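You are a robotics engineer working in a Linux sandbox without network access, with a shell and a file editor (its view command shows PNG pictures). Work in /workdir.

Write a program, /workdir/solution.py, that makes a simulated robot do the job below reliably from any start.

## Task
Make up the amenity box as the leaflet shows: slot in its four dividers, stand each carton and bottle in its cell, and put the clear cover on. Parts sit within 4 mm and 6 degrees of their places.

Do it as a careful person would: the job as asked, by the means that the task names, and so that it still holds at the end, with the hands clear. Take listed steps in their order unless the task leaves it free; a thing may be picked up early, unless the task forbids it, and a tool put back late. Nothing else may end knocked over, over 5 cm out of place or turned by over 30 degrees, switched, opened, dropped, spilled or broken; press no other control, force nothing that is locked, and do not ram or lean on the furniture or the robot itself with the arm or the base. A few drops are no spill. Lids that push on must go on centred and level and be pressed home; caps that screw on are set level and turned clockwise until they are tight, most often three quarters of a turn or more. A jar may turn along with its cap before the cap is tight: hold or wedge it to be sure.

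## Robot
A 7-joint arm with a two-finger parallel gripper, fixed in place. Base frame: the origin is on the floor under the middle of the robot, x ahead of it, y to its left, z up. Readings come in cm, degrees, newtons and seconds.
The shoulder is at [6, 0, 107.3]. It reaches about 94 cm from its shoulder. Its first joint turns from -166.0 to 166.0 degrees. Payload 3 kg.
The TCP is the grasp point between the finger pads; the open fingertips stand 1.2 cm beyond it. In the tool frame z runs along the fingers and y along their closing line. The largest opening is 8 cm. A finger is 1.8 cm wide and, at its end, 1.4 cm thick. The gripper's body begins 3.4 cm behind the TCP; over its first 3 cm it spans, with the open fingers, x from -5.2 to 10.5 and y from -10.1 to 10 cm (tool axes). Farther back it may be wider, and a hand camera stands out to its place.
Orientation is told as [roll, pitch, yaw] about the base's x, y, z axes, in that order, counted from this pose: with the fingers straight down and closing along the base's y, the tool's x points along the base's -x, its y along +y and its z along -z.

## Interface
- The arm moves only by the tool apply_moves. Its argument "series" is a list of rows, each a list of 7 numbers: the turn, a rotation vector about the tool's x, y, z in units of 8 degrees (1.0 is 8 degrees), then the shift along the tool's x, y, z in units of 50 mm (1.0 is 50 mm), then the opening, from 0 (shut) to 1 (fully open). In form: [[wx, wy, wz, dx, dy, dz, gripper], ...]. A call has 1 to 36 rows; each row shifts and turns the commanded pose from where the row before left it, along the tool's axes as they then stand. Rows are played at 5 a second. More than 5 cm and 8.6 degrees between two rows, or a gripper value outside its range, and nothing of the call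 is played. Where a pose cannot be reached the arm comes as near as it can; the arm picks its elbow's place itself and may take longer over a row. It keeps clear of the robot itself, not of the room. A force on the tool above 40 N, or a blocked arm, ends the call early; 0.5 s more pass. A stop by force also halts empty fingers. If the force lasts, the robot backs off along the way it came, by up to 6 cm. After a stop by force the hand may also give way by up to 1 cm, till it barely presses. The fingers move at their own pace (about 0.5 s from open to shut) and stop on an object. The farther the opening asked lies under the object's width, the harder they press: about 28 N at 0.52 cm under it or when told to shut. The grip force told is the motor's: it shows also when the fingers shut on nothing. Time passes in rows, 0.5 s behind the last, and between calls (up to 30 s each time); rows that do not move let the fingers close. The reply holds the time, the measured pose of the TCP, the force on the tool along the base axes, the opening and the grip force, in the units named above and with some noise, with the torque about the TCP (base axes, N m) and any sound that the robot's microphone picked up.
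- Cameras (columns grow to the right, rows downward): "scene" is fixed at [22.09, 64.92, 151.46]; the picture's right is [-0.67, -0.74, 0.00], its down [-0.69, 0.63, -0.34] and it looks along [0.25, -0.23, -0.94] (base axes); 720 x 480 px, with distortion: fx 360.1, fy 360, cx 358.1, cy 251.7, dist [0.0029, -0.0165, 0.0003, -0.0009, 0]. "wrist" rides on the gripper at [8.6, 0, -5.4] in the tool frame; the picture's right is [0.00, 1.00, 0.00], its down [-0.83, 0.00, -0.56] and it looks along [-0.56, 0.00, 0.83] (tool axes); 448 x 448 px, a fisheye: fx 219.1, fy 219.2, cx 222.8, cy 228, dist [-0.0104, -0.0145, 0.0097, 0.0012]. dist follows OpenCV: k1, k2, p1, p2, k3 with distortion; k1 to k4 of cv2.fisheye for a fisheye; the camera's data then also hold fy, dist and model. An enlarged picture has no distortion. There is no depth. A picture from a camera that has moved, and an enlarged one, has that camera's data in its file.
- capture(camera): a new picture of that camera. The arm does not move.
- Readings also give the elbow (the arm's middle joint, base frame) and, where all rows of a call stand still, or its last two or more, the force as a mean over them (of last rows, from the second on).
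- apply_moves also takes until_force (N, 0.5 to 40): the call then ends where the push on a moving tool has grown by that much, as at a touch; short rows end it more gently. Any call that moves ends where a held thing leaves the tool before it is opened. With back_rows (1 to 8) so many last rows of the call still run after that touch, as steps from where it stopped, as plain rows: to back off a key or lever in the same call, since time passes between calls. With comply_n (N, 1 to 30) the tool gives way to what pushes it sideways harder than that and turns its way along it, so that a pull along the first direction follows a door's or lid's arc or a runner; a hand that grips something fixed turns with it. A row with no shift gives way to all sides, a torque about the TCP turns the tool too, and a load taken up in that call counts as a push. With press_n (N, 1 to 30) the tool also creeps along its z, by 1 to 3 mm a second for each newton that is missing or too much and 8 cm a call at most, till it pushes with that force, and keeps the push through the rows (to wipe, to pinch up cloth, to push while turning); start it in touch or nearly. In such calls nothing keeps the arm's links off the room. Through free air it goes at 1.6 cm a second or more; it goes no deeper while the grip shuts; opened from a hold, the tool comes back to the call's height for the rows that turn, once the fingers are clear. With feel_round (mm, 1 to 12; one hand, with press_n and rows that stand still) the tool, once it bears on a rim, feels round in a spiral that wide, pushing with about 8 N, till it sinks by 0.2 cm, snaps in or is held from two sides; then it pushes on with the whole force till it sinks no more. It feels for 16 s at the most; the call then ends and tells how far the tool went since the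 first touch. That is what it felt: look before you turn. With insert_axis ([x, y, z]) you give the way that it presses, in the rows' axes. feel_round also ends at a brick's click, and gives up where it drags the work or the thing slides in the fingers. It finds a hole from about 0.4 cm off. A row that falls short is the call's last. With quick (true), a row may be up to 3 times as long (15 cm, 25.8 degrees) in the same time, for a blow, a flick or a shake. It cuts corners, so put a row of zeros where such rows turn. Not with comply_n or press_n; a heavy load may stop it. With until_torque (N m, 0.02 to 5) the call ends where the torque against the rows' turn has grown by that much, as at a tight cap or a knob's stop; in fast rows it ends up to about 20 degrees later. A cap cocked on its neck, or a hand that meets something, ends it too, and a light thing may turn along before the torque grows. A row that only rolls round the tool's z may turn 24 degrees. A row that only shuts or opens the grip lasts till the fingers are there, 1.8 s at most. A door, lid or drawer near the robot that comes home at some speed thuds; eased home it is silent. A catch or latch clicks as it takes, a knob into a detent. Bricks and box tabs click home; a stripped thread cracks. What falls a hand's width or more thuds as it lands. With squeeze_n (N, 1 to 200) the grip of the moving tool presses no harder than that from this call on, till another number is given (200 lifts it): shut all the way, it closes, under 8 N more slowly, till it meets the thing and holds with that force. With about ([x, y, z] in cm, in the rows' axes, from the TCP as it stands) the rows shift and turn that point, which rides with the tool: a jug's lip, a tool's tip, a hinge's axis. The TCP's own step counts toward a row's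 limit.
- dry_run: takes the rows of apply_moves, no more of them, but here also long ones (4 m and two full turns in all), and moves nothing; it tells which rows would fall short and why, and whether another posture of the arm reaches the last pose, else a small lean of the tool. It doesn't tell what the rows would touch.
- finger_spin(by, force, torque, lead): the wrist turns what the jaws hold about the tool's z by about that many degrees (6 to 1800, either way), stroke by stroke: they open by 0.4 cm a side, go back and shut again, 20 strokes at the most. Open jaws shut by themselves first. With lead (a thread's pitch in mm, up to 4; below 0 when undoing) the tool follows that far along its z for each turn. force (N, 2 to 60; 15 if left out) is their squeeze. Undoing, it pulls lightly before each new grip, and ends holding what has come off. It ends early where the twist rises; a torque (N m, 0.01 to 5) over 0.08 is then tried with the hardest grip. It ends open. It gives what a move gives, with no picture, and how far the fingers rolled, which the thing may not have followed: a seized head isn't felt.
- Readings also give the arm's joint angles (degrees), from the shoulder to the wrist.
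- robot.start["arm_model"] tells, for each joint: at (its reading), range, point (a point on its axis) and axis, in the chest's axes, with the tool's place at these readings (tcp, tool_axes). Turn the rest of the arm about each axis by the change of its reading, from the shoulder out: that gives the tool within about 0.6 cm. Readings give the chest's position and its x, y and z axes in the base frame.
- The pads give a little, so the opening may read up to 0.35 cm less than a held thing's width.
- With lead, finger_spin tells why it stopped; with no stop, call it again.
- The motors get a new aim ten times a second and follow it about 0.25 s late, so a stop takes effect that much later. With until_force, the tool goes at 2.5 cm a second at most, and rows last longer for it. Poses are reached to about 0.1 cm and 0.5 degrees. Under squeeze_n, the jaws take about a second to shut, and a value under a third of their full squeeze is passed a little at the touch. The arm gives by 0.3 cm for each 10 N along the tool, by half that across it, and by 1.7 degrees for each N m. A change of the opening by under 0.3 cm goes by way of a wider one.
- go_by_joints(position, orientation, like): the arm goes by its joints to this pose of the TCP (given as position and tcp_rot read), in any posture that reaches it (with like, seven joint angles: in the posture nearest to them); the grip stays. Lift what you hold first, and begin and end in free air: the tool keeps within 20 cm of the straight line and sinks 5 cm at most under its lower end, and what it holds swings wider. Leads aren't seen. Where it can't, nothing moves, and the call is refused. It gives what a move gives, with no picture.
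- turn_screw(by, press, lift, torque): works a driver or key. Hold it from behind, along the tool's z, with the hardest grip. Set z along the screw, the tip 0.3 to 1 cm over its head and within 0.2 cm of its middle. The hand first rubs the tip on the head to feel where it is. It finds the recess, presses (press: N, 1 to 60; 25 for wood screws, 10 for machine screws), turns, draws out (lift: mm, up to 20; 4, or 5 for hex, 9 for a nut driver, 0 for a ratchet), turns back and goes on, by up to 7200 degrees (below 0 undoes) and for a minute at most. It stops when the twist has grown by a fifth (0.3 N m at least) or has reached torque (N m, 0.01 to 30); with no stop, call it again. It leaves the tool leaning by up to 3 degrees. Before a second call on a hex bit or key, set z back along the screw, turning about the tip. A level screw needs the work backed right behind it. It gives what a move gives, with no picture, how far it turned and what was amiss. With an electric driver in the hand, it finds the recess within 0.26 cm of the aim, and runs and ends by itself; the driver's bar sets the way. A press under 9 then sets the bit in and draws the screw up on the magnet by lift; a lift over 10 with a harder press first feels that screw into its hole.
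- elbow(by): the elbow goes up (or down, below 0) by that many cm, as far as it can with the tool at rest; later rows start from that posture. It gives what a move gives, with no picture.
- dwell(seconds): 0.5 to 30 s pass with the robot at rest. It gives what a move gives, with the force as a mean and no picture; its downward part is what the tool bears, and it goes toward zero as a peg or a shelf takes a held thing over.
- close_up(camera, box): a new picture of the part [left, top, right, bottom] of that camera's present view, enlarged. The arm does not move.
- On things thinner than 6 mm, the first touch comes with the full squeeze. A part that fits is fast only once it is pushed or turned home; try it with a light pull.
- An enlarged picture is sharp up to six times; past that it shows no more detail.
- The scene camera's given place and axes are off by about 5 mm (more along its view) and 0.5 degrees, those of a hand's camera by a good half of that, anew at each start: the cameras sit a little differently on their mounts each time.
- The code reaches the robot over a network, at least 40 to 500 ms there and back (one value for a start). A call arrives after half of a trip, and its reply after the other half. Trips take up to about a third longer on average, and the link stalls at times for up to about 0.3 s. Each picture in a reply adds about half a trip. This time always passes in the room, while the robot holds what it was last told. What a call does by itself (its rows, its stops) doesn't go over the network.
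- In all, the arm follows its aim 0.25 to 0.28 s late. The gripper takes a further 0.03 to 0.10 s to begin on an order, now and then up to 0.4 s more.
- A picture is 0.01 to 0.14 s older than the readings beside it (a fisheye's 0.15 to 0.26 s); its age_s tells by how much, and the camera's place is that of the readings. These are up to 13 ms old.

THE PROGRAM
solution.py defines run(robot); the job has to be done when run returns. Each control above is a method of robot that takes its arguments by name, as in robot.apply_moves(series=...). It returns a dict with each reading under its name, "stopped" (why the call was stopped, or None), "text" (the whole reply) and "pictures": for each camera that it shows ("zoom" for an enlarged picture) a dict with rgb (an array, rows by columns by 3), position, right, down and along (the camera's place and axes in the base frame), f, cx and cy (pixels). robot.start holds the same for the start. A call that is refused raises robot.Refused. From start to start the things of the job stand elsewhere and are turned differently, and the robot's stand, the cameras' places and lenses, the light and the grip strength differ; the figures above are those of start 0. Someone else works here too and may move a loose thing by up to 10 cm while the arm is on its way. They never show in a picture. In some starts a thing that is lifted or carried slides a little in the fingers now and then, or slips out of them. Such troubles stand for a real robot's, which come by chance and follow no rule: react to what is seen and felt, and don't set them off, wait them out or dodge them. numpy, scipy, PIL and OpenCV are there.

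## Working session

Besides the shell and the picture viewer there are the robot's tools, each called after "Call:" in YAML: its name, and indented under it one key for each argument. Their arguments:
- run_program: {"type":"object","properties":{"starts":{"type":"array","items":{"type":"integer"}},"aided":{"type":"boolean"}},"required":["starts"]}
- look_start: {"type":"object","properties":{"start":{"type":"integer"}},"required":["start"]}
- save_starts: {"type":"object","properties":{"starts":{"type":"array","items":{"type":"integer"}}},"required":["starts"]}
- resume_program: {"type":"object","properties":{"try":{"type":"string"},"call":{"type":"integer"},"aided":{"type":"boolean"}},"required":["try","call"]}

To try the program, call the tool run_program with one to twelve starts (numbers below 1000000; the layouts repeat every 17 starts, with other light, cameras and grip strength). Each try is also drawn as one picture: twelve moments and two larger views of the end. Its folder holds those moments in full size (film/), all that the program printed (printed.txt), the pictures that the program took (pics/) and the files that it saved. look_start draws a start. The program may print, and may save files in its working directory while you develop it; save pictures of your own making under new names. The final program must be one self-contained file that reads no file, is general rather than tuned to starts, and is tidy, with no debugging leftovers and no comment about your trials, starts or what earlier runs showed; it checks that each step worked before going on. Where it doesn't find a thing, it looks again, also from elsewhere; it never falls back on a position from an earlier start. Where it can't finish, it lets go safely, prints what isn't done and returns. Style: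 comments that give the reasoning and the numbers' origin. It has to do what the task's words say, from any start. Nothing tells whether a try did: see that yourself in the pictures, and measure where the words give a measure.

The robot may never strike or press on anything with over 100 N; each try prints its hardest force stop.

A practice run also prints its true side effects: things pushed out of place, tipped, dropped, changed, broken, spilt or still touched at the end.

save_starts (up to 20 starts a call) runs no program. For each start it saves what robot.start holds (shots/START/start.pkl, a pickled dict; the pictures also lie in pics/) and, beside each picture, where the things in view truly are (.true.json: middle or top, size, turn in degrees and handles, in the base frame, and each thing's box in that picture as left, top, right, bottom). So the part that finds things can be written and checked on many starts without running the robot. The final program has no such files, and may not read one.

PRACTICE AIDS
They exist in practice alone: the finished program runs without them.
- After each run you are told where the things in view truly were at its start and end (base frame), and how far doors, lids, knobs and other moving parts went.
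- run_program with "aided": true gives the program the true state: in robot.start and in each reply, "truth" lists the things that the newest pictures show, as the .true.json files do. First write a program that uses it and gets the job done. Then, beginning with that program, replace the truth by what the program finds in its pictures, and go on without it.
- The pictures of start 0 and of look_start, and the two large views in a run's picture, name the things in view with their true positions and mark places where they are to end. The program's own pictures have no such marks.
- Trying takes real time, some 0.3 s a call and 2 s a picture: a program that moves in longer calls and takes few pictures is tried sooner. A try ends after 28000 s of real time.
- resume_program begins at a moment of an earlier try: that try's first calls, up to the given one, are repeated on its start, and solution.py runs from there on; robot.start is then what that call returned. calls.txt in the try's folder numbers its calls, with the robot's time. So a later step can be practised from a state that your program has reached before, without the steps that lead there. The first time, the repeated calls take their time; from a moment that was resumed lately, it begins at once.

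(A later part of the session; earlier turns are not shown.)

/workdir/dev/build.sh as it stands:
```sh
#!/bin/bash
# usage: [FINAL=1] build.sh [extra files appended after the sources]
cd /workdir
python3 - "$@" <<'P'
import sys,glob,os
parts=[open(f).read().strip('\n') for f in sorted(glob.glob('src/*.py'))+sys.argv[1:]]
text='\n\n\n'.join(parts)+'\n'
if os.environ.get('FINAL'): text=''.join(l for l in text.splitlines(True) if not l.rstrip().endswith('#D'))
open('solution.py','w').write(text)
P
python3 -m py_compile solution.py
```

```bash
cd /workdir; cat src/30_view.py src/35_search.py src/37_fallen.py
```

```text
# ----------------------------------------------------------------------------------------------
# Pictures, and the fit of a shape's edges to them.
# ----------------------------------------------------------------------------------------------


# Colours as log(red/green) and log(blue/green), which shadows leave alone, less those of the dresser's top,
# with the radius that holds nine tenths of their pixels. Read off the parts under a dozen lights.
COLOURS = dict(wood=(0.0, 0.0, 0.11), blue=(-0.66, 0.48, 0.26), green=(-0.66, -0.05, 0.22), pink=(0.0, 0.25, 0.12),
               orange=(0.02, -0.36, 0.11), tan=(-0.03, -0.23, 0.12), yellow=(-0.22, -0.21, 0.12),
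               brass=(-0.19, -0.46, 0.12), white=(-0.37, 0.14, 0.1), grey=(-0.31, 0.04, 0.14), misty=(-0.27, 0.11, 0.11))


class Mount:
    """How a camera truly sits, relative to the place and axes that it reports, and its colour cast."""

    def __init__(self):
        self.fix = np.eye(4)
        self.wood = np.array([0.43, -0.26])  # the dresser's colour in a camera without a cast

    def balance(self, views):
        """Follows the dresser's colour, the commonest one near the usual, to where it lies in these views."""
        tints = np.concatenate([v.tint[::4, ::4].reshape(-1, 2) for v in views])
        for width in (0.08, 0.06, 0.05, 0.04, 0.04):
            weights = np.exp(-0.5 * ((tints - self.wood) ** 2).sum(1) / width ** 2) + 1e-12
            self.wood = weights @ tints / weights.sum()


class View:
    def __init__(self, picture, mount, hand=None, opening=None):
        """hand, opening: the tool's pose and the jaws' width, for a picture from the wrist."""
        self.rgb, self.mount, self.hand, self.opening = picture["rgb"], mount, hand, opening
        axes = np.array([picture["right"], picture["down"], picture["along"]]).T
        self.told = pose(picture["position"], Rotation.from_matrix(axes).as_matrix())
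        self.focal = np.array([picture["f"], picture.get("fy", picture["f"])], float)
        self.centre = np.array([picture["cx"], picture["cy"]], float)
        self.model = picture.get("model")
        self.dist = np.asarray(picture.get("dist", ()), float)
        self.size = np.array(self.rgb.shape[1::-1])
        self.smooth = cv2.GaussianBlur(self.rgb.astype(np.float32) + 12, (0, 0), 0.7)  # 12 tames dark grain in ratios
        self.tint = np.log(self.smooth[..., ::2] / self.smooth[..., 1:2])

    @property
    def pose(self):
        return self.told @ self.mount.fix

    def pixels(self, points):
        """Pixels of points given in the camera's frame."""
        xy, z = points[..., :2], points[..., 2:]
        if self.model == "fisheye":
            r = np.maximum(np.linalg.norm(xy, axis=-1, keepdims=True), 1e-9)
            a = np.minimum(np.arctan2(r, z), 1.5)
            xy = xy / r * a * np.polyval(np.r_[self.dist[::-1], 1], a * a)
        else:
            xy = xy / np.maximum(z, 1e-3)
            if self.model:
                k1, k2, p1, p2, k3 = self.dist
                r2 = np.minimum((xy ** 2).sum(-1, keepdims=True), 3.0)  # the polynomial folds back farther out
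                xy = (xy * (1 + r2 * (k1 + r2 * (k2 + r2 * k3))) + r2 * [p2, p1]
                      + 2 * xy * (xy @ [p2, p1])[..., None])
        return xy * self.focal + self.centre

    def project(self, points):
        return self.pixels(apply(inverse(self.pose), points))

    def inside(self, pixels, border=2):
        ok = ((pixels >= border) & (pixels <= self.size - 1 - border)).all(-1)
        if self.model == "fisheye":  # the lens's picture is a disc that just fits the frame
            ok &= np.linalg.norm(pixels - self.size / 2, axis=-1) < self.size[0] / 2 - border
        return ok

    def sample(self, image, pixels):
        flat = pixels.reshape(-1, 2).astype(np.float32)
        # remap takes no more than 32766 rows or columns
        grid = np.resize(flat, (-(-len(flat) // 512), 512, 2))
        out = cv2.remap(image, grid, None, cv2.INTER_LINEAR, borderMode=cv2.BORDER_REPLICATE)
        return out.reshape((-1,) + image.shape[2:])[:len(flat)].reshape(pixels.shape[:-1] + image.shape[2:])

    def likeness(self, colours, pixels):
        """From 0 to 1, how like one of the colours each pixel is."""
        tint = self.sample(self.tint, pixels) - self.mount.wood
        return np.max([1 / (1 + (((tint - COLOURS[c][:2]) ** 2).sum(-1) / COLOURS[c][2] ** 2) ** 2) for c in colours], 0)

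    def free(self):
        """A mask of the pixels that the hand leaves free, for when there are too many points to trace."""
        mask = np.ones(self.rgb.shape[:2], np.float32)
        if self.hand is not None:
            for low, high in hand_shape(round(self.opening, 1)).blocks:
                cuts = np.linspace(low[1], high[1], 9)  # in slices, as the fisheye bends long edges
                for ends in zip(cuts, cuts[1:]):
                    outline = self.project(apply(self.hand, spread((low[0], high[0]), ends, (max(low[2], -5), high[2]))))
                    cv2.fillConvexPoly(mask, cv2.convexHull(np.clip(outline, -9000, 9000).astype(np.int32)), 0)
        return mask

    def shows(self, points, others=(), margin=0.1):
        """Which points are in the picture, and behind neither the hand nor the other (shape, pose) pairs."""
        eye = self.pose[:3, 3]
        ok = self.inside(self.project(points))
        solids = list(others)
        if self.hand is not None:
            solids.append((hand_shape(round(self.opening, 1)), self.hand))
        for shape, T in solids:
            back = inverse(T)
            ok[ok] = ~shape.hides(apply(back, eye), apply(back, points[ok]), margin)
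        return ok


class Track:
    """The edges found in one view within reach (cm) of where a shape at pose T would show its own."""

    STEPS = 4  # candidate edges kept for each piece

    def __init__(self, view, shape, T, reach, others=(), colours=()):
        """colours: if given, an edge counts only where one of them shows within 5 pixels."""
        self.view = view
        to_camera = inverse(view.pose) @ T
        point, tangent, half = shape.edges(inverse(to_camera)[:3, 3])
        shown = view.shows(apply(T, point), others, 0.1 + reach / 4)
        ends = [view.pixels(apply(to_camera, point + s * half[:, None] * tangent)) for s in (-1, 1)]
        length = np.linalg.norm(ends[1] - ends[0], axis=1)
        shown &= length > 1.0
        self.point, self.axis, self.count = point[shown], np.abs(tangent[shown]).argmax(1), int(shown.sum())
        if not self.count:
            return
        along = (ends[1] - ends[0])[shown]
        self.normal = unit(along[:, ::-1] * [1, -1])
        seen = apply(to_camera, self.point)
        middle = view.pixels(seen)
        self.base = (middle * self.normal).sum(1)
        self.scale = view.focal[0] / np.maximum(np.linalg.norm(seen, axis=1) if view.model else seen[:, 2], 1)
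        # Profiles across each piece, averaged along it against the grain.
        self.span = int(np.clip(reach * np.median(self.scale), 3, 70)) + 2
        across = np.arange(-self.span, self.span + 1)
        grid = (middle[:, None, None] + across[:, None, None] * self.normal[:, None, None]
                + np.linspace(-0.4, 0.4, 5)[:, None] * along[:, None, None])
        profile = view.sample(view.smooth, grid).mean(2)
        slope = np.gradient(profile, axis=1)
        strength = np.linalg.norm(slope, axis=2) * view.inside(grid[:, :, 2])
        left, mid, right = strength[:, :-2], strength[:, 1:-1], strength[:, 2:]
        # An edge is placed by its slope, but weighed by the slope's ratio to the brightness, which shadows leave alone.
        contrast = np.linalg.norm(slope / profile, axis=2)[:, 1:-1]
        peak = np.where((mid > left) & (mid >= right) & (left * right > 0), contrast, 0)
        if colours:
            beside = ndimage.maximum_filter1d(view.likeness(colours, grid[:, 1:-1, 2]), 11, axis=1)
            peak *= np.clip(2.5 * beside - 0.2, 0, 1)
        offset = across[1:-1] + 0.5 * (left - right) / np.minimum(left - 2 * mid + right, -1e-9)
        # 0.03 a pixel is about the weakest true edge (a wall's top against its side); grain stays under 0.01.
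        self.ridge = peak ** 2 / (peak ** 2 + 0.03 ** 2)
        best = np.argsort(-peak, axis=1)[:, :self.STEPS]
        self.found = self.base[:, None] + np.take_along_axis(offset, best, 1)
        self.weight = np.take_along_axis(self.ridge * np.sqrt(peak / (peak.max(1, keepdims=True) + 1e-9)), best, 1)

    def across(self, to_camera):
        return (self.view.pixels(apply(to_camera, self.point)) * self.normal).sum(-1)

    def misses(self, across, blur):
        """How far (pixels) each piece is from the edges within about blur (cm), how sure that is, and
        the spread that its miss is judged by."""
        sigma = np.hypot(blur * self.scale, 0.6)
        miss = self.found - across[:, None]
        like = self.weight * np.exp(-0.5 * (miss / sigma[:, None]) ** 2)
        total = like.sum(1)
        return (like * miss).sum(1) / (total + 1e-9), total / (total + 0.15), sigma

    def votes(self, moves, blur):
        """The summed strength of the edges that the pieces fall on, for many sets of moves (pixels) at once."""
        width = max(1.0, blur * np.median(self.scale))
        ridge = ndimage.grey_dilation(self.ridge, size=(1, 2 * int(width / 2) + 1))
        ridge = np.pad(ndimage.gaussian_filter1d(ridge, width / 2, axis=1), ((0, 0), (1, 1)))
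        place = np.clip((moves + (self.span + 0.5)).astype(int), 0, ridge.shape[1] - 1)
        return ridge[np.arange(self.count), place].sum(1)


def linearise(tracks, placer, size):
    """Where the tracks' pieces show under the parameters x, as a function, and its slopes at zero;
    placer(x) gives each track's shape-to-camera pose."""
    def predict(x):
        return [t.across(T) for t, T in zip(tracks, placer(x))]

    at = np.concatenate(predict(np.zeros(size)))
    return predict, np.stack([(np.concatenate(predict(1e-4 * e)) - at) / 1e-4 for e in np.eye(size)], 1)


def adjust(tracks, placer, prior, blurs, mean=0.0):
    """Gauss-Newton for the parameters under which the tracks' edges fit; they are expected within prior
    of mean. The edges are matched ever more narrowly, by blurs (cm). Returns the parameters and, for
    each piece, how surely it found an edge."""
    prior, x = np.maximum(prior, 1e-6), np.zeros(len(prior))
    predict, slopes = linearise(tracks, placer, len(x))
    for blur in np.repeat(blurs, 3):
        miss, sure, sigma = map(np.concatenate, zip(*[t.misses(a, blur) for t, a in zip(tracks, predict(x))]))
        weighted = slopes * (sure / sigma ** 2)[:, None]
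        x += np.linalg.solve(weighted.T @ slopes + np.diag(prior ** -2), weighted.T @ miss + (mean - x) / prior ** 2)
    return x, sure


def fit(views, shape, T, spans, others=(), pivot=None, colours=(), slack=0.5):
    """The pose near T at which the shape's edges lie on those in the views, and the share of them that do.
    spans: how far it may be shifted (cm) along and turned (degrees) about the axes of pivot, a frame
    that is the shape's own if left out. slack: how far it is expected to be off, as a share of the spans."""
    pivot = T if pivot is None else pivot
    held = inverse(pivot) @ T
    corners = apply(held, shape.corners)
    spans = np.r_[spans[:3], np.radians(spans[3:])]
    sways = spans * np.r_[1, 1, 1, [np.linalg.norm(np.cross(e, corners), axis=1).max() for e in (X, Y, Z)]]
    reach, at, share = max(0.3, np.linalg.norm(sways)), pivot, 0.0
    # A grid of poses first, since a shape's many parallel edges would trap a descent; then two descents.
    for reach, blurs in ((reach, None), (max(0.35, reach / 4), (0.1, 0.05)), (0.2, (0.04, 0.02))):
        tracks = [t for t in (Track(v, shape, at @ held, reach, others, colours) for v in views) if t.count]
        if sum(t.count for t in tracks) < 8:
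            return T, 0.0
        cameras = [inverse(t.view.pose) @ at for t in tracks]

        def placer(x):
            return [camera @ twist(x) @ held for camera in cameras]

        if blurs:
            x, sure = adjust(tracks, placer, spans * slack, blurs, untwist(inverse(at) @ pivot))
            # The few pieces across a long thing say as much about its place as the many along it.
            axes = np.concatenate([t.axis for t in tracks])
            share = float(np.average(sure, weights=np.bincount(axes)[axes] ** -0.5))
        else:
            step = 0.08
            while np.prod(2 * (sways // step) + 1) > 6000:
                step *= 1.15
            grid = spread(*[np.arange(-n, n + 1) * span / max(n, 1) for n, span in zip(sways // step, spans)])
            slopes = np.split(linearise(tracks, placer, 6)[1], np.cumsum([t.count for t in tracks]))
            x = grid[np.argmax(sum(t.votes(grid @ s.T, step) for t, s in zip(tracks, slopes)))]
        at = at @ twist(x)
    return at @ held, share


def refit(views, shape, T, narrow, wide, others=(), pivot=None):
    """As fit, for a shape that has most likely stayed put: the wide search has to fit clearly better to be believed."""
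    near, far = (fit(views, shape, T, spans, others, pivot) for spans in (narrow, wide))
    return far if far[1] > near[1] + 0.05 else near


def support(views, shape, T, others=()):
    """The number of edge pieces that the views bear out at T, less those they don't. Unlike the share, it
    counts against a pose that turns away ribs or a stripe which do show."""
    tracks = [t for t in (Track(v, shape, T, 0.15, others) for v in views) if t.count]
    return sum((t.misses(t.base, 0.02)[1] - 0.4).sum() for t in tracks)
# ----------------------------------------------------------------------------------------------
# Things, and the search for them by colour.
# ----------------------------------------------------------------------------------------------


class Thing:
    def __init__(self, name, shape, colours, spots=(), body=None, period=180, place=None, upright=np.eye(4)):
        """body: points that show one of its colours from wherever they are seen, by default a grid through
        its bulk; spots: more such (colours, points); period: the turn about z after which it looks the same;
        place: where it belongs, in the box's frame; upright: how it stands on level ground."""
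        if body is None:
            inset = np.minimum(0.3, shape.size / 2.5)
            body = spread(*map(np.linspace, shape.low + inset, shape.high - inset, (7, 2, 2)))
        self.name, self.shape, self.colours, self.period = name, shape, colours, period
        self.marks = [(colours, body), *spots]
        self.place, self.upright = place, upright
        self.pose, self.lost = None, True  # where it was last seen, in the base frame, and whether that is in doubt
        self.holder = None  # the rack or the box, if it stands in one
        self.packed = False

    def rests(self):
        """The ways it can lie on level ground, each with the number of regrasps from there to upright. A regrasp
        turns it by a right angle about the jaws' closing line, so a long part gets off its side by way of its end."""
        if self.place is None or self.shape is COVER:
            return [(0, self.upright)]
        side = 1 + (self.shape.size[0] > FULL_OPENING)
        tilts = [(0, np.eye(4)), (side, turn(X, 90)), (2 * (self.shape not in (PLAIN, SHORT)), turn(X, 180))]
        if self.shape is not BOTTLE:
            tilts += [(side, turn(X, -90)), (1, turn(Y, 90)), (1, turn(Y, -90))]
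        return [(rank, self.grounded(T)) for rank, T in tilts]

    def grounded(self, T):
        """The pose turned as T is, in which it touches the ground with its middle over the origin."""
        T = pose(axes=T[:3, :3]) @ shift(*-self.shape.core)
        return shift(z=-apply(T, self.shape.corners)[:, 2].min()) @ T

    def turned(self, T, how):
        return T @ shift(*self.shape.core) @ how @ shift(*-self.shape.core)

    def alike(self, T):
        """The poses in which it looks just as it does at T."""
        flips = [np.eye(4)] + [turn(X, 180)] * (self.shape in (PLAIN, SHORT))
        return [self.turned(T, turn(Z, yaw) @ flip) for yaw in range(0, 360, self.period or 15) for flip in flips]

    def lookalikes(self, T):
        """Poses in which it fills about the same space as at T."""
        if self.shape is COVER:
            return [T]
        turns = [np.eye(4), turn(X, 180)] + [turn(Y, 180), turn(Z, 180)] * (self.shape is GROOVED)
        if self.shape in (SHORT, SHOWER_CAP, SEWING_KIT):
            turns += [turn(Y, 90) @ t for t in turns]
        return [self.turned(T, how) for how in turns]

    def swivel(self, T, sway):
        """The turn about the vertical (degrees) that moves its ends by about sway cm, if a turn shows at T."""
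        round_and_upright = not self.period and abs(T[2, 2]) > 0.7
        return 0.0 if round_and_upright else float(np.clip(50 * sway / self.shape.size.max(), 1, 12))

    def rim(self):
        """Points on the ground 1 cm round the thing, as it stands upright."""
        corners = apply(self.upright, self.shape.corners)
        foot = corners[corners[:, 2] < corners[:, 2].min() + 3]
        (x0, y0, _), (x1, y1, _) = foot.min(0) - 1, foot.max(0) + 1
        return np.r_[spread(np.linspace(x0, x1, 6), (y0, y1), [0]), spread((x0, x1), np.linspace(y0, y1, 5)[1:-1], [0])]

    def looks(self, views, T, others=()):
        """From 0 to 1, how well its colours show if it is at T."""
        shares = []
        for colours, points in self.marks:
            points = apply(T, points)
            seen = np.concatenate([v.likeness(colours, v.project(points))[v.shows(points, others)] for v in views])
            shares.append(seen.sum() / (len(seen) + 1))
        return float(np.mean(shares))


def circle(radius, z):
    return np.array([turn(Z, a)[:3, 0] * radius + z * Z for a in range(0, 360, 45)])


def fixtures():
    """The leaflet, the box and the rack."""
    lean = turn(X, -LEAFLET_LEAN)
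    apron = apply(inverse(lean), np.r_[spread(np.linspace(-20, 20, 9), [-0.8], [0]), spread((-21.8, 21.8), (0.3, 1.5), [0])])
    margin = np.r_[spread(np.linspace(-20.3, 20.3, 9), [0], (0.7, 2.5)), spread((-20.3, 20.3), [0], (5, 8))]
    tray = np.r_[spread(np.linspace(-11, 11, 7), (-5.2, 0, 5.2), [BASE]), spread((-9.8, 0, 9.8), (-4.2, 4.2), [RIM - 0.2])]
    base = spread(np.linspace(-9.6, 9.6, 7), (-4.6, -1.8, 1.8, 4.6), [RACK_FLOOR])
    return (Thing("leaflet", LEAFLET, ("white",), [(("wood",), apron)], margin, period=360, upright=lean),
            Thing("box", BOX, ("tan",), body=tray),
            Thing("rack", FULL_RACK, ("yellow",), body=base, period=360))


def parts():
    """What goes into the box, in the leaflet's order, each centred in the slot or cell that the leaflet draws it in."""
    def cell(left, right, front, back):
        return shift((left + right) / 2, (front + back) / 2, FLOOR)

    def bottle(name, left, right):
        spots = [(("white",), circle(0.7, 5.8)), (("yellow",), circle(1.2, 4.1))]
        return Thing(name, BOTTLE, ("white", "yellow"), spots, np.r_[circle(1, 0.5), circle(1, 3)], 0, cell(left, right, *row))

    half, (first, second) = SHEET / 2, SHORT_XS
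    row = (-INNER_Y, GROOVED_Y - half)
    return [
        Thing("plain long divider", PLAIN, ("white", "grey"), place=shift(0, PLAIN_Y, FLOOR)),
        Thing("grooved long divider", GROOVED, ("grey",), period=360, place=shift(0, GROOVED_Y, FLOOR)),
        Thing("left short divider", SHORT, ("grey",), place=cell(first, first, *row) @ turn(Z, 90)),
        Thing("right short divider", SHORT, ("grey",), place=cell(second, second, *row) @ turn(Z, 90)),
        Thing("blue dental kit", DENTAL, ("blue",), place=cell(0, 0, PLAIN_Y + half, INNER_Y)),
        Thing("green dental kit", DENTAL, ("green",), place=cell(0, 0, GROOVED_Y + half, PLAIN_Y - half)),
        Thing("shower cap", SHOWER_CAP, ("pink",), place=cell(-INNER_X, first - half, *row)),
        Thing("sewing kit", SEWING_KIT, ("orange",), place=cell(first + half, second - half, *row)),
        bottle("left bottle", second + half, PARTITION_X - 0.15),
        bottle("right bottle", PARTITION_X + 0.15, INNER_X),
        Thing("cover", COVER, ("misty",), [(("brass",), circle(0.6, 8.7))],
              spread(np.linspace(-10, 10, 7), (-4.4, 4.4), (0.4, 6.4)), place=shift(z=FLOOR)),
    ]


class Plan:
    """A map of the ground round a centre, on which the views are laid at any height."""

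    CELL = 0.4

    def __init__(self, views, centre, radius):
        self.views, self.radius, self.centre = views, radius, np.asarray(centre, float)
        steps = np.arange(-radius - 24, radius + 24, self.CELL)  # 24: half the leaflet, the widest thing
        self.points = spread(steps, steps, [0]).reshape(len(steps), len(steps), 3) + self.centre
        self.pixels, self.layers = {}, {}

    def layer(self, colours, height):
        """For each cell, how well the views agree that one of the colours is that high over it."""
        level = round(height / self.CELL)
        if level not in self.pixels:
            self.pixels[level] = []
            for view in self.views:
                seen = apply(inverse(view.pose), self.points + level * self.CELL * Z).astype(np.float32)
                ok = seen[..., 2] > 0.4 * np.linalg.norm(seen, axis=2)
                pixels = view.pixels(seen[ok]).astype(np.float32)
                free = view.inside(pixels) & (view.sample(view.free, pixels) > 0.5)
                ok[ok] = free
                self.pixels[level].append((ok, pixels[free]))
        if (colours, level) not in self.layers:
            total, count = np.zeros((2, *self.points.shape[:2]), np.float32)
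            for view, (ok, pixels) in zip(self.views, self.pixels[level]):
                if len(pixels):
                    total[ok] += view.likeness(colours, pixels)
                    count += ok
            self.layers[colours, level] = total / (count + 0.2)
        return self.layers[colours, level]

    def candidates(self, thing):
        """Yields (score, pose), best first, for the thing standing upright on the ground:
        its colours should fill its bulk, and not the ground round it."""
        rest = thing.upright
        groups = [(colours, apply(rest, points), 1 / len(thing.marks)) for colours, points in thing.marks]
        first = self.layer(thing.colours, groups[0][1][:, 2].min())
        near = np.linalg.norm(self.points - self.centre, axis=2) < self.radius
        seeds = np.argwhere(near & (ndimage.maximum_filter(first, 7) > 0.4))
        groups.append((thing.colours, thing.rim(), -0.5))
        yaws = np.arange(0, max(thing.period, 1), np.clip(90 / thing.shape.size.max(), 3, 12))
        scores = np.zeros((len(yaws), len(seeds)), np.float32)
        cells = seeds @ [len(first), 1]
        for row, yaw in zip(scores, yaws):
            for colours, points, weight in groups:
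                offsets = np.rint(apply(turn(Z, yaw), points)[:, :2] / self.CELL).astype(int) @ [len(first), 1]
                for offset, height in zip(offsets, points[:, 2]):
                    row += weight / len(points) * self.layer(colours, height).take(cells + offset, mode="clip")
        scores, yaws = scores.max(0), yaws[scores.argmax(0)]
        while scores.size and scores.max() > 0.15:
            i = scores.argmax()
            yield float(scores[i]), pose(self.points[tuple(seeds[i])]) @ turn(Z, yaws[i]) @ rest
            scores[np.linalg.norm(seeds - seeds[i], axis=1) * self.CELL < 2.0] = 0
# ----------------------------------------------------------------------------------------------
# The search for a part that has fallen, and may lean on anything in any way.
# ----------------------------------------------------------------------------------------------


class Evidence:
    """What enlarged views say about colours at any point in space, beyond what the known things explain."""

    STEP = 2  # pixels to a cell

    def __init__(self, views, known):
        """known: (shape, pose, colours) triples; no colours for a thing that may show any."""
        self.views, self.maps, self.cache = views, [], {}
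        for view in views:
            pixels = spread(*[np.arange(0, n, self.STEP) for n in view.size]).astype(float)
            ahead = apply(view.pose, np.c_[(pixels - view.centre) / view.focal, np.ones(len(pixels))])
            depth, explained = np.full(len(pixels), np.inf), np.ones(len(pixels))
            for shape, T, colours in [*known, (hand_shape(round(view.opening, 1)), view.hand, ())]:
                entry = shape.entry(apply(inverse(T), view.pose[:3, 3]), apply(inverse(T), ahead), 0.08, opaque=True)
                nearer = entry < depth
                if nearer.any():
                    depth[nearer], explained[nearer] = entry[nearer], view.likeness(colours, pixels[nearer]) if colours else 1
            self.maps.append((pixels, depth, explained))

    def at(self, colours, points):
        """From -0.5 to 1, the mean over the views; one in which a point is hidden says nothing."""
        total = np.zeros(points.shape[:-1], np.float32)
        for i, (view, (pixels, depth, explained)) in enumerate(zip(self.views, self.maps)):
            cells = -(-view.size // self.STEP)
            if (colours, i) not in self.cache:
                like = view.likeness(colours, pixels)
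                self.cache[colours, i] = ndimage.gaussian_filter((like * (1 - explained) - 0.5 * (1 - like)).reshape(cells), 1).ravel()
            seen = apply(inverse(view.pose), points)
            u, v = np.rint(view.pixels(seen) / self.STEP).astype(int).T
            cell = np.clip(u * cells[1] + v, 0, len(depth) - 1)
            shown = (u >= 0) & (u < cells[0]) & (v >= 0) & (v < cells[1]) & (seen[:, 2] < depth[cell] + 0.3)
            total += self.cache[colours, i][cell] * shown
        return total / len(self.views)

    def candidates(self, thing, centre, radius):
        """Yields (score, pose), best first and each 0.5 cm or more from the others. Thousands of guesses start
        where the colours show and climb by ever smaller random steps; the worse ones drop out on the way."""
        shape, count = thing.shape, 4000
        corners = shape.corners - shape.middle

        def placed(places, axes, points):
            return (axes @ (points - shape.middle).T).transpose(0, 2, 1) + places[:, None]

        def rate(places, axes):
            places[:, 2] = np.maximum(places[:, 2], centre[2] - (axes[:, 2] @ corners.T).min(1))
            return np.mean([self.at(colours, placed(places, axes, points).reshape(-1, 3)).reshape(len(places), -1).mean(1)
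                            for colours, points in thing.marks], 0)

        colours, points = thing.marks[-1]
        seeds = centre + rng.uniform([-radius, -radius, 0], [radius, radius, shape.size.max() / 2 + 6], (300000, 3))
        odds = np.maximum(self.at(colours, seeds), 0).astype(float) ** 4 + 1e-12
        seeds = seeds[rng.choice(len(seeds), count, p=odds / odds.sum())]
        rests = np.array([rest[:3, :3] for _, rest in thing.rests()])
        axes = (Rotation.from_rotvec(rng.normal(0, 0.4, (count, 3)) * rng.random((count, 1))).as_matrix()
                @ Rotation.from_rotvec(rng.uniform(0, 2 * np.pi, (count, 1)) * Z).as_matrix() @ rests[rng.integers(len(rests), size=count)])
        places = seeds - axes @ (points.mean(0) - shape.middle)
        scores = rate(places, axes)
        for step, rounds, keep in ((1.6, 3, 1500), (1.0, 8, 500), (0.5, 20, 200), (0.25, 40, 100), (0.12, 40, 100)):
            for _ in range(rounds):
                moves = rng.normal(0, step, (len(places), 6)) * (rng.random((len(places), 6)) < 0.5)
                tried = places + moves[:, :3], axes @ Rotation.from_rotvec(moves[:, 3:] / shape.lever).as_matrix()
                rated = rate(*tried)
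                better = rated > scores
                places[better], axes[better], scores[better] = tried[0][better], tried[1][better], rated[better]
            best = np.argsort(-scores)[:keep]
            places, axes, scores = places[best], axes[best], scores[best]
        taken = np.zeros((0, 8, 3))
        for score, place, turned, outline in zip(scores, places, axes, placed(places, axes, shape.corners)):
            if (np.linalg.norm(taken[:, None] - outline[:, None], axis=3).min(2).max(1) > 0.5).all():
                taken = np.r_[taken, outline[None]]
                yield float(score), pose(place, turned) @ shift(*-shape.middle)
```

```bash
cd /workdir; cat dev/h.py dev/e9.py dev/e13.py dev/t43.py dev/st.py dev/lg.sh; cat /tmp/a.txt; echo; cat /tmp/b.txt; ls runs | tail -20
```

```text
import pickle, time
np.set_printoptions(precision=1,suppress=True,linewidth=170)
CUR=[]
import builtins
def note(*a):
    with open('log.txt','a') as f: builtins.print('   ',CUR[0].n if CUR else '',*a,file=f)
LAST=['']
def print(*a,**k):
    note('##',*a); s=' '.join(map(str,a))
    if s!=LAST[0]: builtins.print(CUR[0].n if CUR else '',s[:100],flush=True)
    LAST[0]=s
class Counted:
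    def __init__(s,robot): s._r=robot; s.n=0; s.start=robot.start; s.Refused=robot.Refused; s.truth=None; CUR[:]=[s]
    def __getattr__(s,k):
        f=getattr(s._r,k)
        def g(**kw):
            s.n+=1; r=f(**kw)
            if r.get('truth'): s.truth=r['truth']
            if r.get('stopped') and 'as much as was asked' not in r['stopped']: note('STOP',r['stopped'][:90])
            if r.get('sound') or 'thud' in r.get('text',''): note('SOUND',r.get('sound'))
            return r
        return g
SHOTS=[]
_view=Eye.view
def _v(self,p):
    v=_view(self,p); SHOTS.append(dict(p,rgb=cv2.imencode('.webp',p['rgb'],[cv2.IMWRITE_WEBP_QUALITY,97])[1],tag=str(self.robot.n),hand=v.hand,width=v.opening,fix=self.mount.fix.copy(),wood=self.mount.wood.copy(),truth=self.robot.truth,
        things=[(None if t.lost else t.pose,t.holder and t.holder.name) for t in (BENCH[0].leaflet,BENCH[0].box,BENCH[0].rack,*BENCH[0].parts)],load=BENCH[0].load and (BENCH[0].parts.index(BENCH[0].load[0]),BENCH[0].load[1]))); return v
Eye.view=_v
BENCH=[]
_init=Bench.__init__
def _i(self,robot): _init(self,robot); BENCH[:]=[self]
Bench.__init__=_i
PLAINS=('ground','top','width')
def save(b,tag):
    st=dict(start={k:v for k,v in b.robot.start.items()},n=b.robot.n,fix=b.eye.mount.fix,wood=b.eye.mount.wood,grip=b.arm.grip,bias=b.arm.bias,**{k:getattr(b,k,None) for k in PLAINS},
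        things=[dict(pose=t.pose,holder=t.holder and t.holder.name,lost=t.lost,packed=t.packed) for t in (b.leaflet,b.box,b.rack,*b.parts)],load=b.load and (b.parts.index(b.load[0]),b.load[1]),reply={k:v for k,v in b.arm.reply.items() if k!='pictures'})
    if tag!='survey': st['start']=dict(st['start'],pictures={'wrist':st['start']['pictures']['wrist']})
    pickle.dump(st,open(f'state_{tag}.pkl','wb')); note(f'[state {tag} at call {b.robot.n}]')
def restore(robot,path,cls):
    st=pickle.load(open(path,'rb')); r=Counted(robot); r.start=st['start']; r.n=st['n']; b=cls(r)
    b.eye.mount.fix,b.eye.mount.wood,b.arm.grip,b.arm.bias=[st[k] for k in('fix','wood','grip','bias')]
    for k in PLAINS: setattr(b,k,st.get(k))
    for t,d in zip((b.leaflet,b.box,b.rack,*b.parts),st['things']): vars(t).update(d if isinstance(d,dict) else dict(pose=d[0],holder='rack' if t in b.parts[:4] else None)); t.lost=isinstance(d,dict) and d.get('lost',False); t.holder=t.holder and getattr(b,t.holder)
    b.rack.shape=RACK; b.load=st['load'] and (b.parts[st['load'][0]],st['load'][1]); b.arm.take(st['reply'])
    return b
def dump(): pickle.dump(SHOTS,open('shots.pkl','wb'))
_run=run
def run(robot):
    try: _run(Counted(robot))
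    finally: dump()
# injected drops: each part of DROPS is let go once on its way, and then has to be recovered
def topple(b,p,frac):
    arm=b.arm; m=b.next_move(p)
    if m.part is not p: return
    b.pick(p,m.grasp,m.opening); held=b.load[1]
    path=b.route(raised(m.berth.pose,6)@inverse(held)); path=path[:int(frac*(len(path)-2))+1]
    path=path+[shift(z=-1)@path[-1]@turn(X,TILT*R.choice([-1,1]))]
    rows=[r for r,_ in arm.rows(path,3)][:30]; arm.play(rows+arm.still(1)); arm.set_opening(m.grasp.span+1.5)
    p.pose,p.lost,b.load=arm.at@held,True,None
R=np.random.default_rng(5); TILT=25
def run(robot):
    global R
    R=np.random.default_rng(int(robot.start['pictures']['scene']['f']*1000))
    b=Packer(Counted(robot)); arm=b.arm
    try:
        b.prepare()
        for k in ORDER:
            p=b.parts[k]
            if k in DROPS and not p.lost:
                try:
                    if plan:=b.plan_dragging(): b.drag_box(*plan)
                    topple(b,p,R.uniform(0,.6))
                except Trouble as e: print('topple',e)
            ok=b.pack(p)
            if not ok:
                print('FAILED',p.name)
                if b.load: b.unload()
                if p.lost: b.attempt(b.search,p)
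        b.overview(arm.polar(b.box.pose[:3,3])[1])
    except Trouble as e:
        print('TROUBLE',e); b.eye.wide()
    finally: dump()
# offline nominal planning on recorded surveys
from t40 import *
import st,os
st.note=lib.note=lambda *a:0
def desc(b,m):
    A=m.part.pose@m.grasp.tool; B=m.berth.pose@m.grasp.tool
    f=lambda T:(f'{lean_of(T)[1]:.0f}'+(f'/{lean_of(T)[0]:.0f}' if abs(lean_of(T)[0])>1 else '')).replace('-0','0')
    sl=b.slide_for(b.obstacles(m.part),B,m.grasp.span,MAX_SLIDE)
    s=f"{m.part.name[:2]}{' ROUGH'*int(m.grasp.span>m.grasp.width)}{' W'*int(m.grasp.width>3)} x{m.grasp.tool[0,3]:.0f} {f(A)}>{f(B)} o{m.opening-m.grasp.span:.1f} d{sl:.1f}"+('' if m.berth.holder is b.box else f" PARK {m.berth.holder.name if m.berth.holder else '%.0f'%gap(m.part.pose,m.berth.pose)[0]}{'xy '[np.abs(m.berth.pose[2,:3]).argmax()]}")
    return s.replace(' x0','').replace(' x-0','').replace(' 0>0','').replace(' o1.8','').replace(' d0.0','')
def solve(b,p,out):
    for _ in range(7):
        if pl:=b.plan_dragging():
            out.append(f'DRAG {(untwist(inverse(b.box.pose)@pl[0])*[1,1,1,1,1,57.3])[[0,1,5]].round(1).tolist()}'); b.move(b.box,pl[0])
        if p.holder is b.box: break
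        try: m=b.next_move(p)
        except Trouble: out.append(p.name[:2]+' NONE'); break
        out.append(desc(b,m)); q=m.part; q.pose=m.berth.pose; q.holder=m.berth.holder
        if m.grasp.span>m.grasp.width and not m.berth.holder:
            r=max([r for _,r in q.rests() if np.ptp(apply(r,q.shape.corners)[:,1])>1],key=lambda r:r[2,:3]@q.pose[2,:3]); c=apply(q.pose,q.shape.core); A=q.pose[:3,:3]@r[:3,:3].T
            q.pose=shift(*c[:2],b.ground)@turn(Z,heading(A[:,0]))@r
        if p.holder is b.box: break
    p.pose,p.holder,p.packed,p.lost=b.box.pose@p.place,b.box,True,False
def full(run):
    b=bench(run); W,C=views(run); plan=Plan(W,b.box.pose[:3,3],55); b.outline_dresser(plan)
    if b.parts[-1].pose is None: b.spot(b.parts[-1],plan,C)
    return b
if __name__=='__main__':
  for d in sorted(glob.glob('/workdir/runs/*/state_survey.pkl')):
    run=d.split('/')[-2]
    if not any(a in run for a in sys.argv[1:]): continue
    try: b=full(run)
    except Exception as e: print(run,'skip',repr(e)[:50]); continue
    out=[]; t0=time.time()
    for p in b.parts: solve(b,p,out)
    print(run[9:],int(run[9:])%17,f'{time.time()-t0:.0f}s','; '.join(o for o in out if len(o)>2),flush=True)
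from shots import *
import time
_n=note
exec(open('/workdir/dev/h.py').read().split('def dump')[0].replace("np.set_printoptions","0 and np.set_printoptions"))
class Dummy:
    start=None; Refused=RuntimeError
def bench(run,tag='survey',done=0):
    b=restore(Dummy(),glob.glob(f'/workdir/runs/{run}*/state_{tag}.pkl')[0],Packer)
    for q in b.parts[:done]: q.pose=b.box.pose@q.place; q.holder=b.box; q.packed=True
    return b
_S={}
def at(run,call):
    """the bench as it was believed at the first picture from that call on"""
    S=_S.setdefault(run,None) or _S.__setitem__(run,shots(run)) or _S[run]; b=bench(run); v=S[min(k for k in S if k>=call)]
    for t,(P,h) in zip((b.leaflet,b.box,b.rack,*b.parts),v.raw['things']):
        t.lost=P is None; t.pose=P if P is not None else t.pose; t.holder=h and getattr(b,h); t.packed=h=='box'
    b.arm.at=v.hand; ld=v.raw['load']; b.load=ld and (b.parts[ld[0]],ld[1])
    return b
#!/bin/bash
# lg.sh RUN from to
awk -v a=$2 -v b=$3 '$1>=a && $1<=b' /workdir/runs/*$1/log.txt | sed 's/  */ /g; s/-0\. /0 /g; s/0\. /0 /g' | cut -c1-${4:-170}
85 0 z3.4 6s pl W 45>-45 rackx; pl x-9 -45>45 d0.1 rack ; pl x-3 o0.7
85 0 z3.4 16s pl W 36y; pl W 45>-45 rackx; pl x9 -45>45 d0.1 rack ; pl x3 o0.7

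Traceback (most recent call last):
  File "/workdir/dev/t53.py", line 17, in <module>
    p.pose,p.holder=raised(T,ups[0]),None
                             ~~~^^^
IndexError: list index out of range
026_start0
027_start58
027_start59
027_start60
027_start62
027_start63
027_start64
027_start65
027_start66
028_start0
029_start67
029_start71
030_start69
030_start74
030_start80
030_start84
031_start85
031_start87
031_start90
031_start93
```

```bash
cd /workdir; dev/build.sh dev/h.py dev/e9.py; wc -l solution.py
```

```text
1992 solution.py
```

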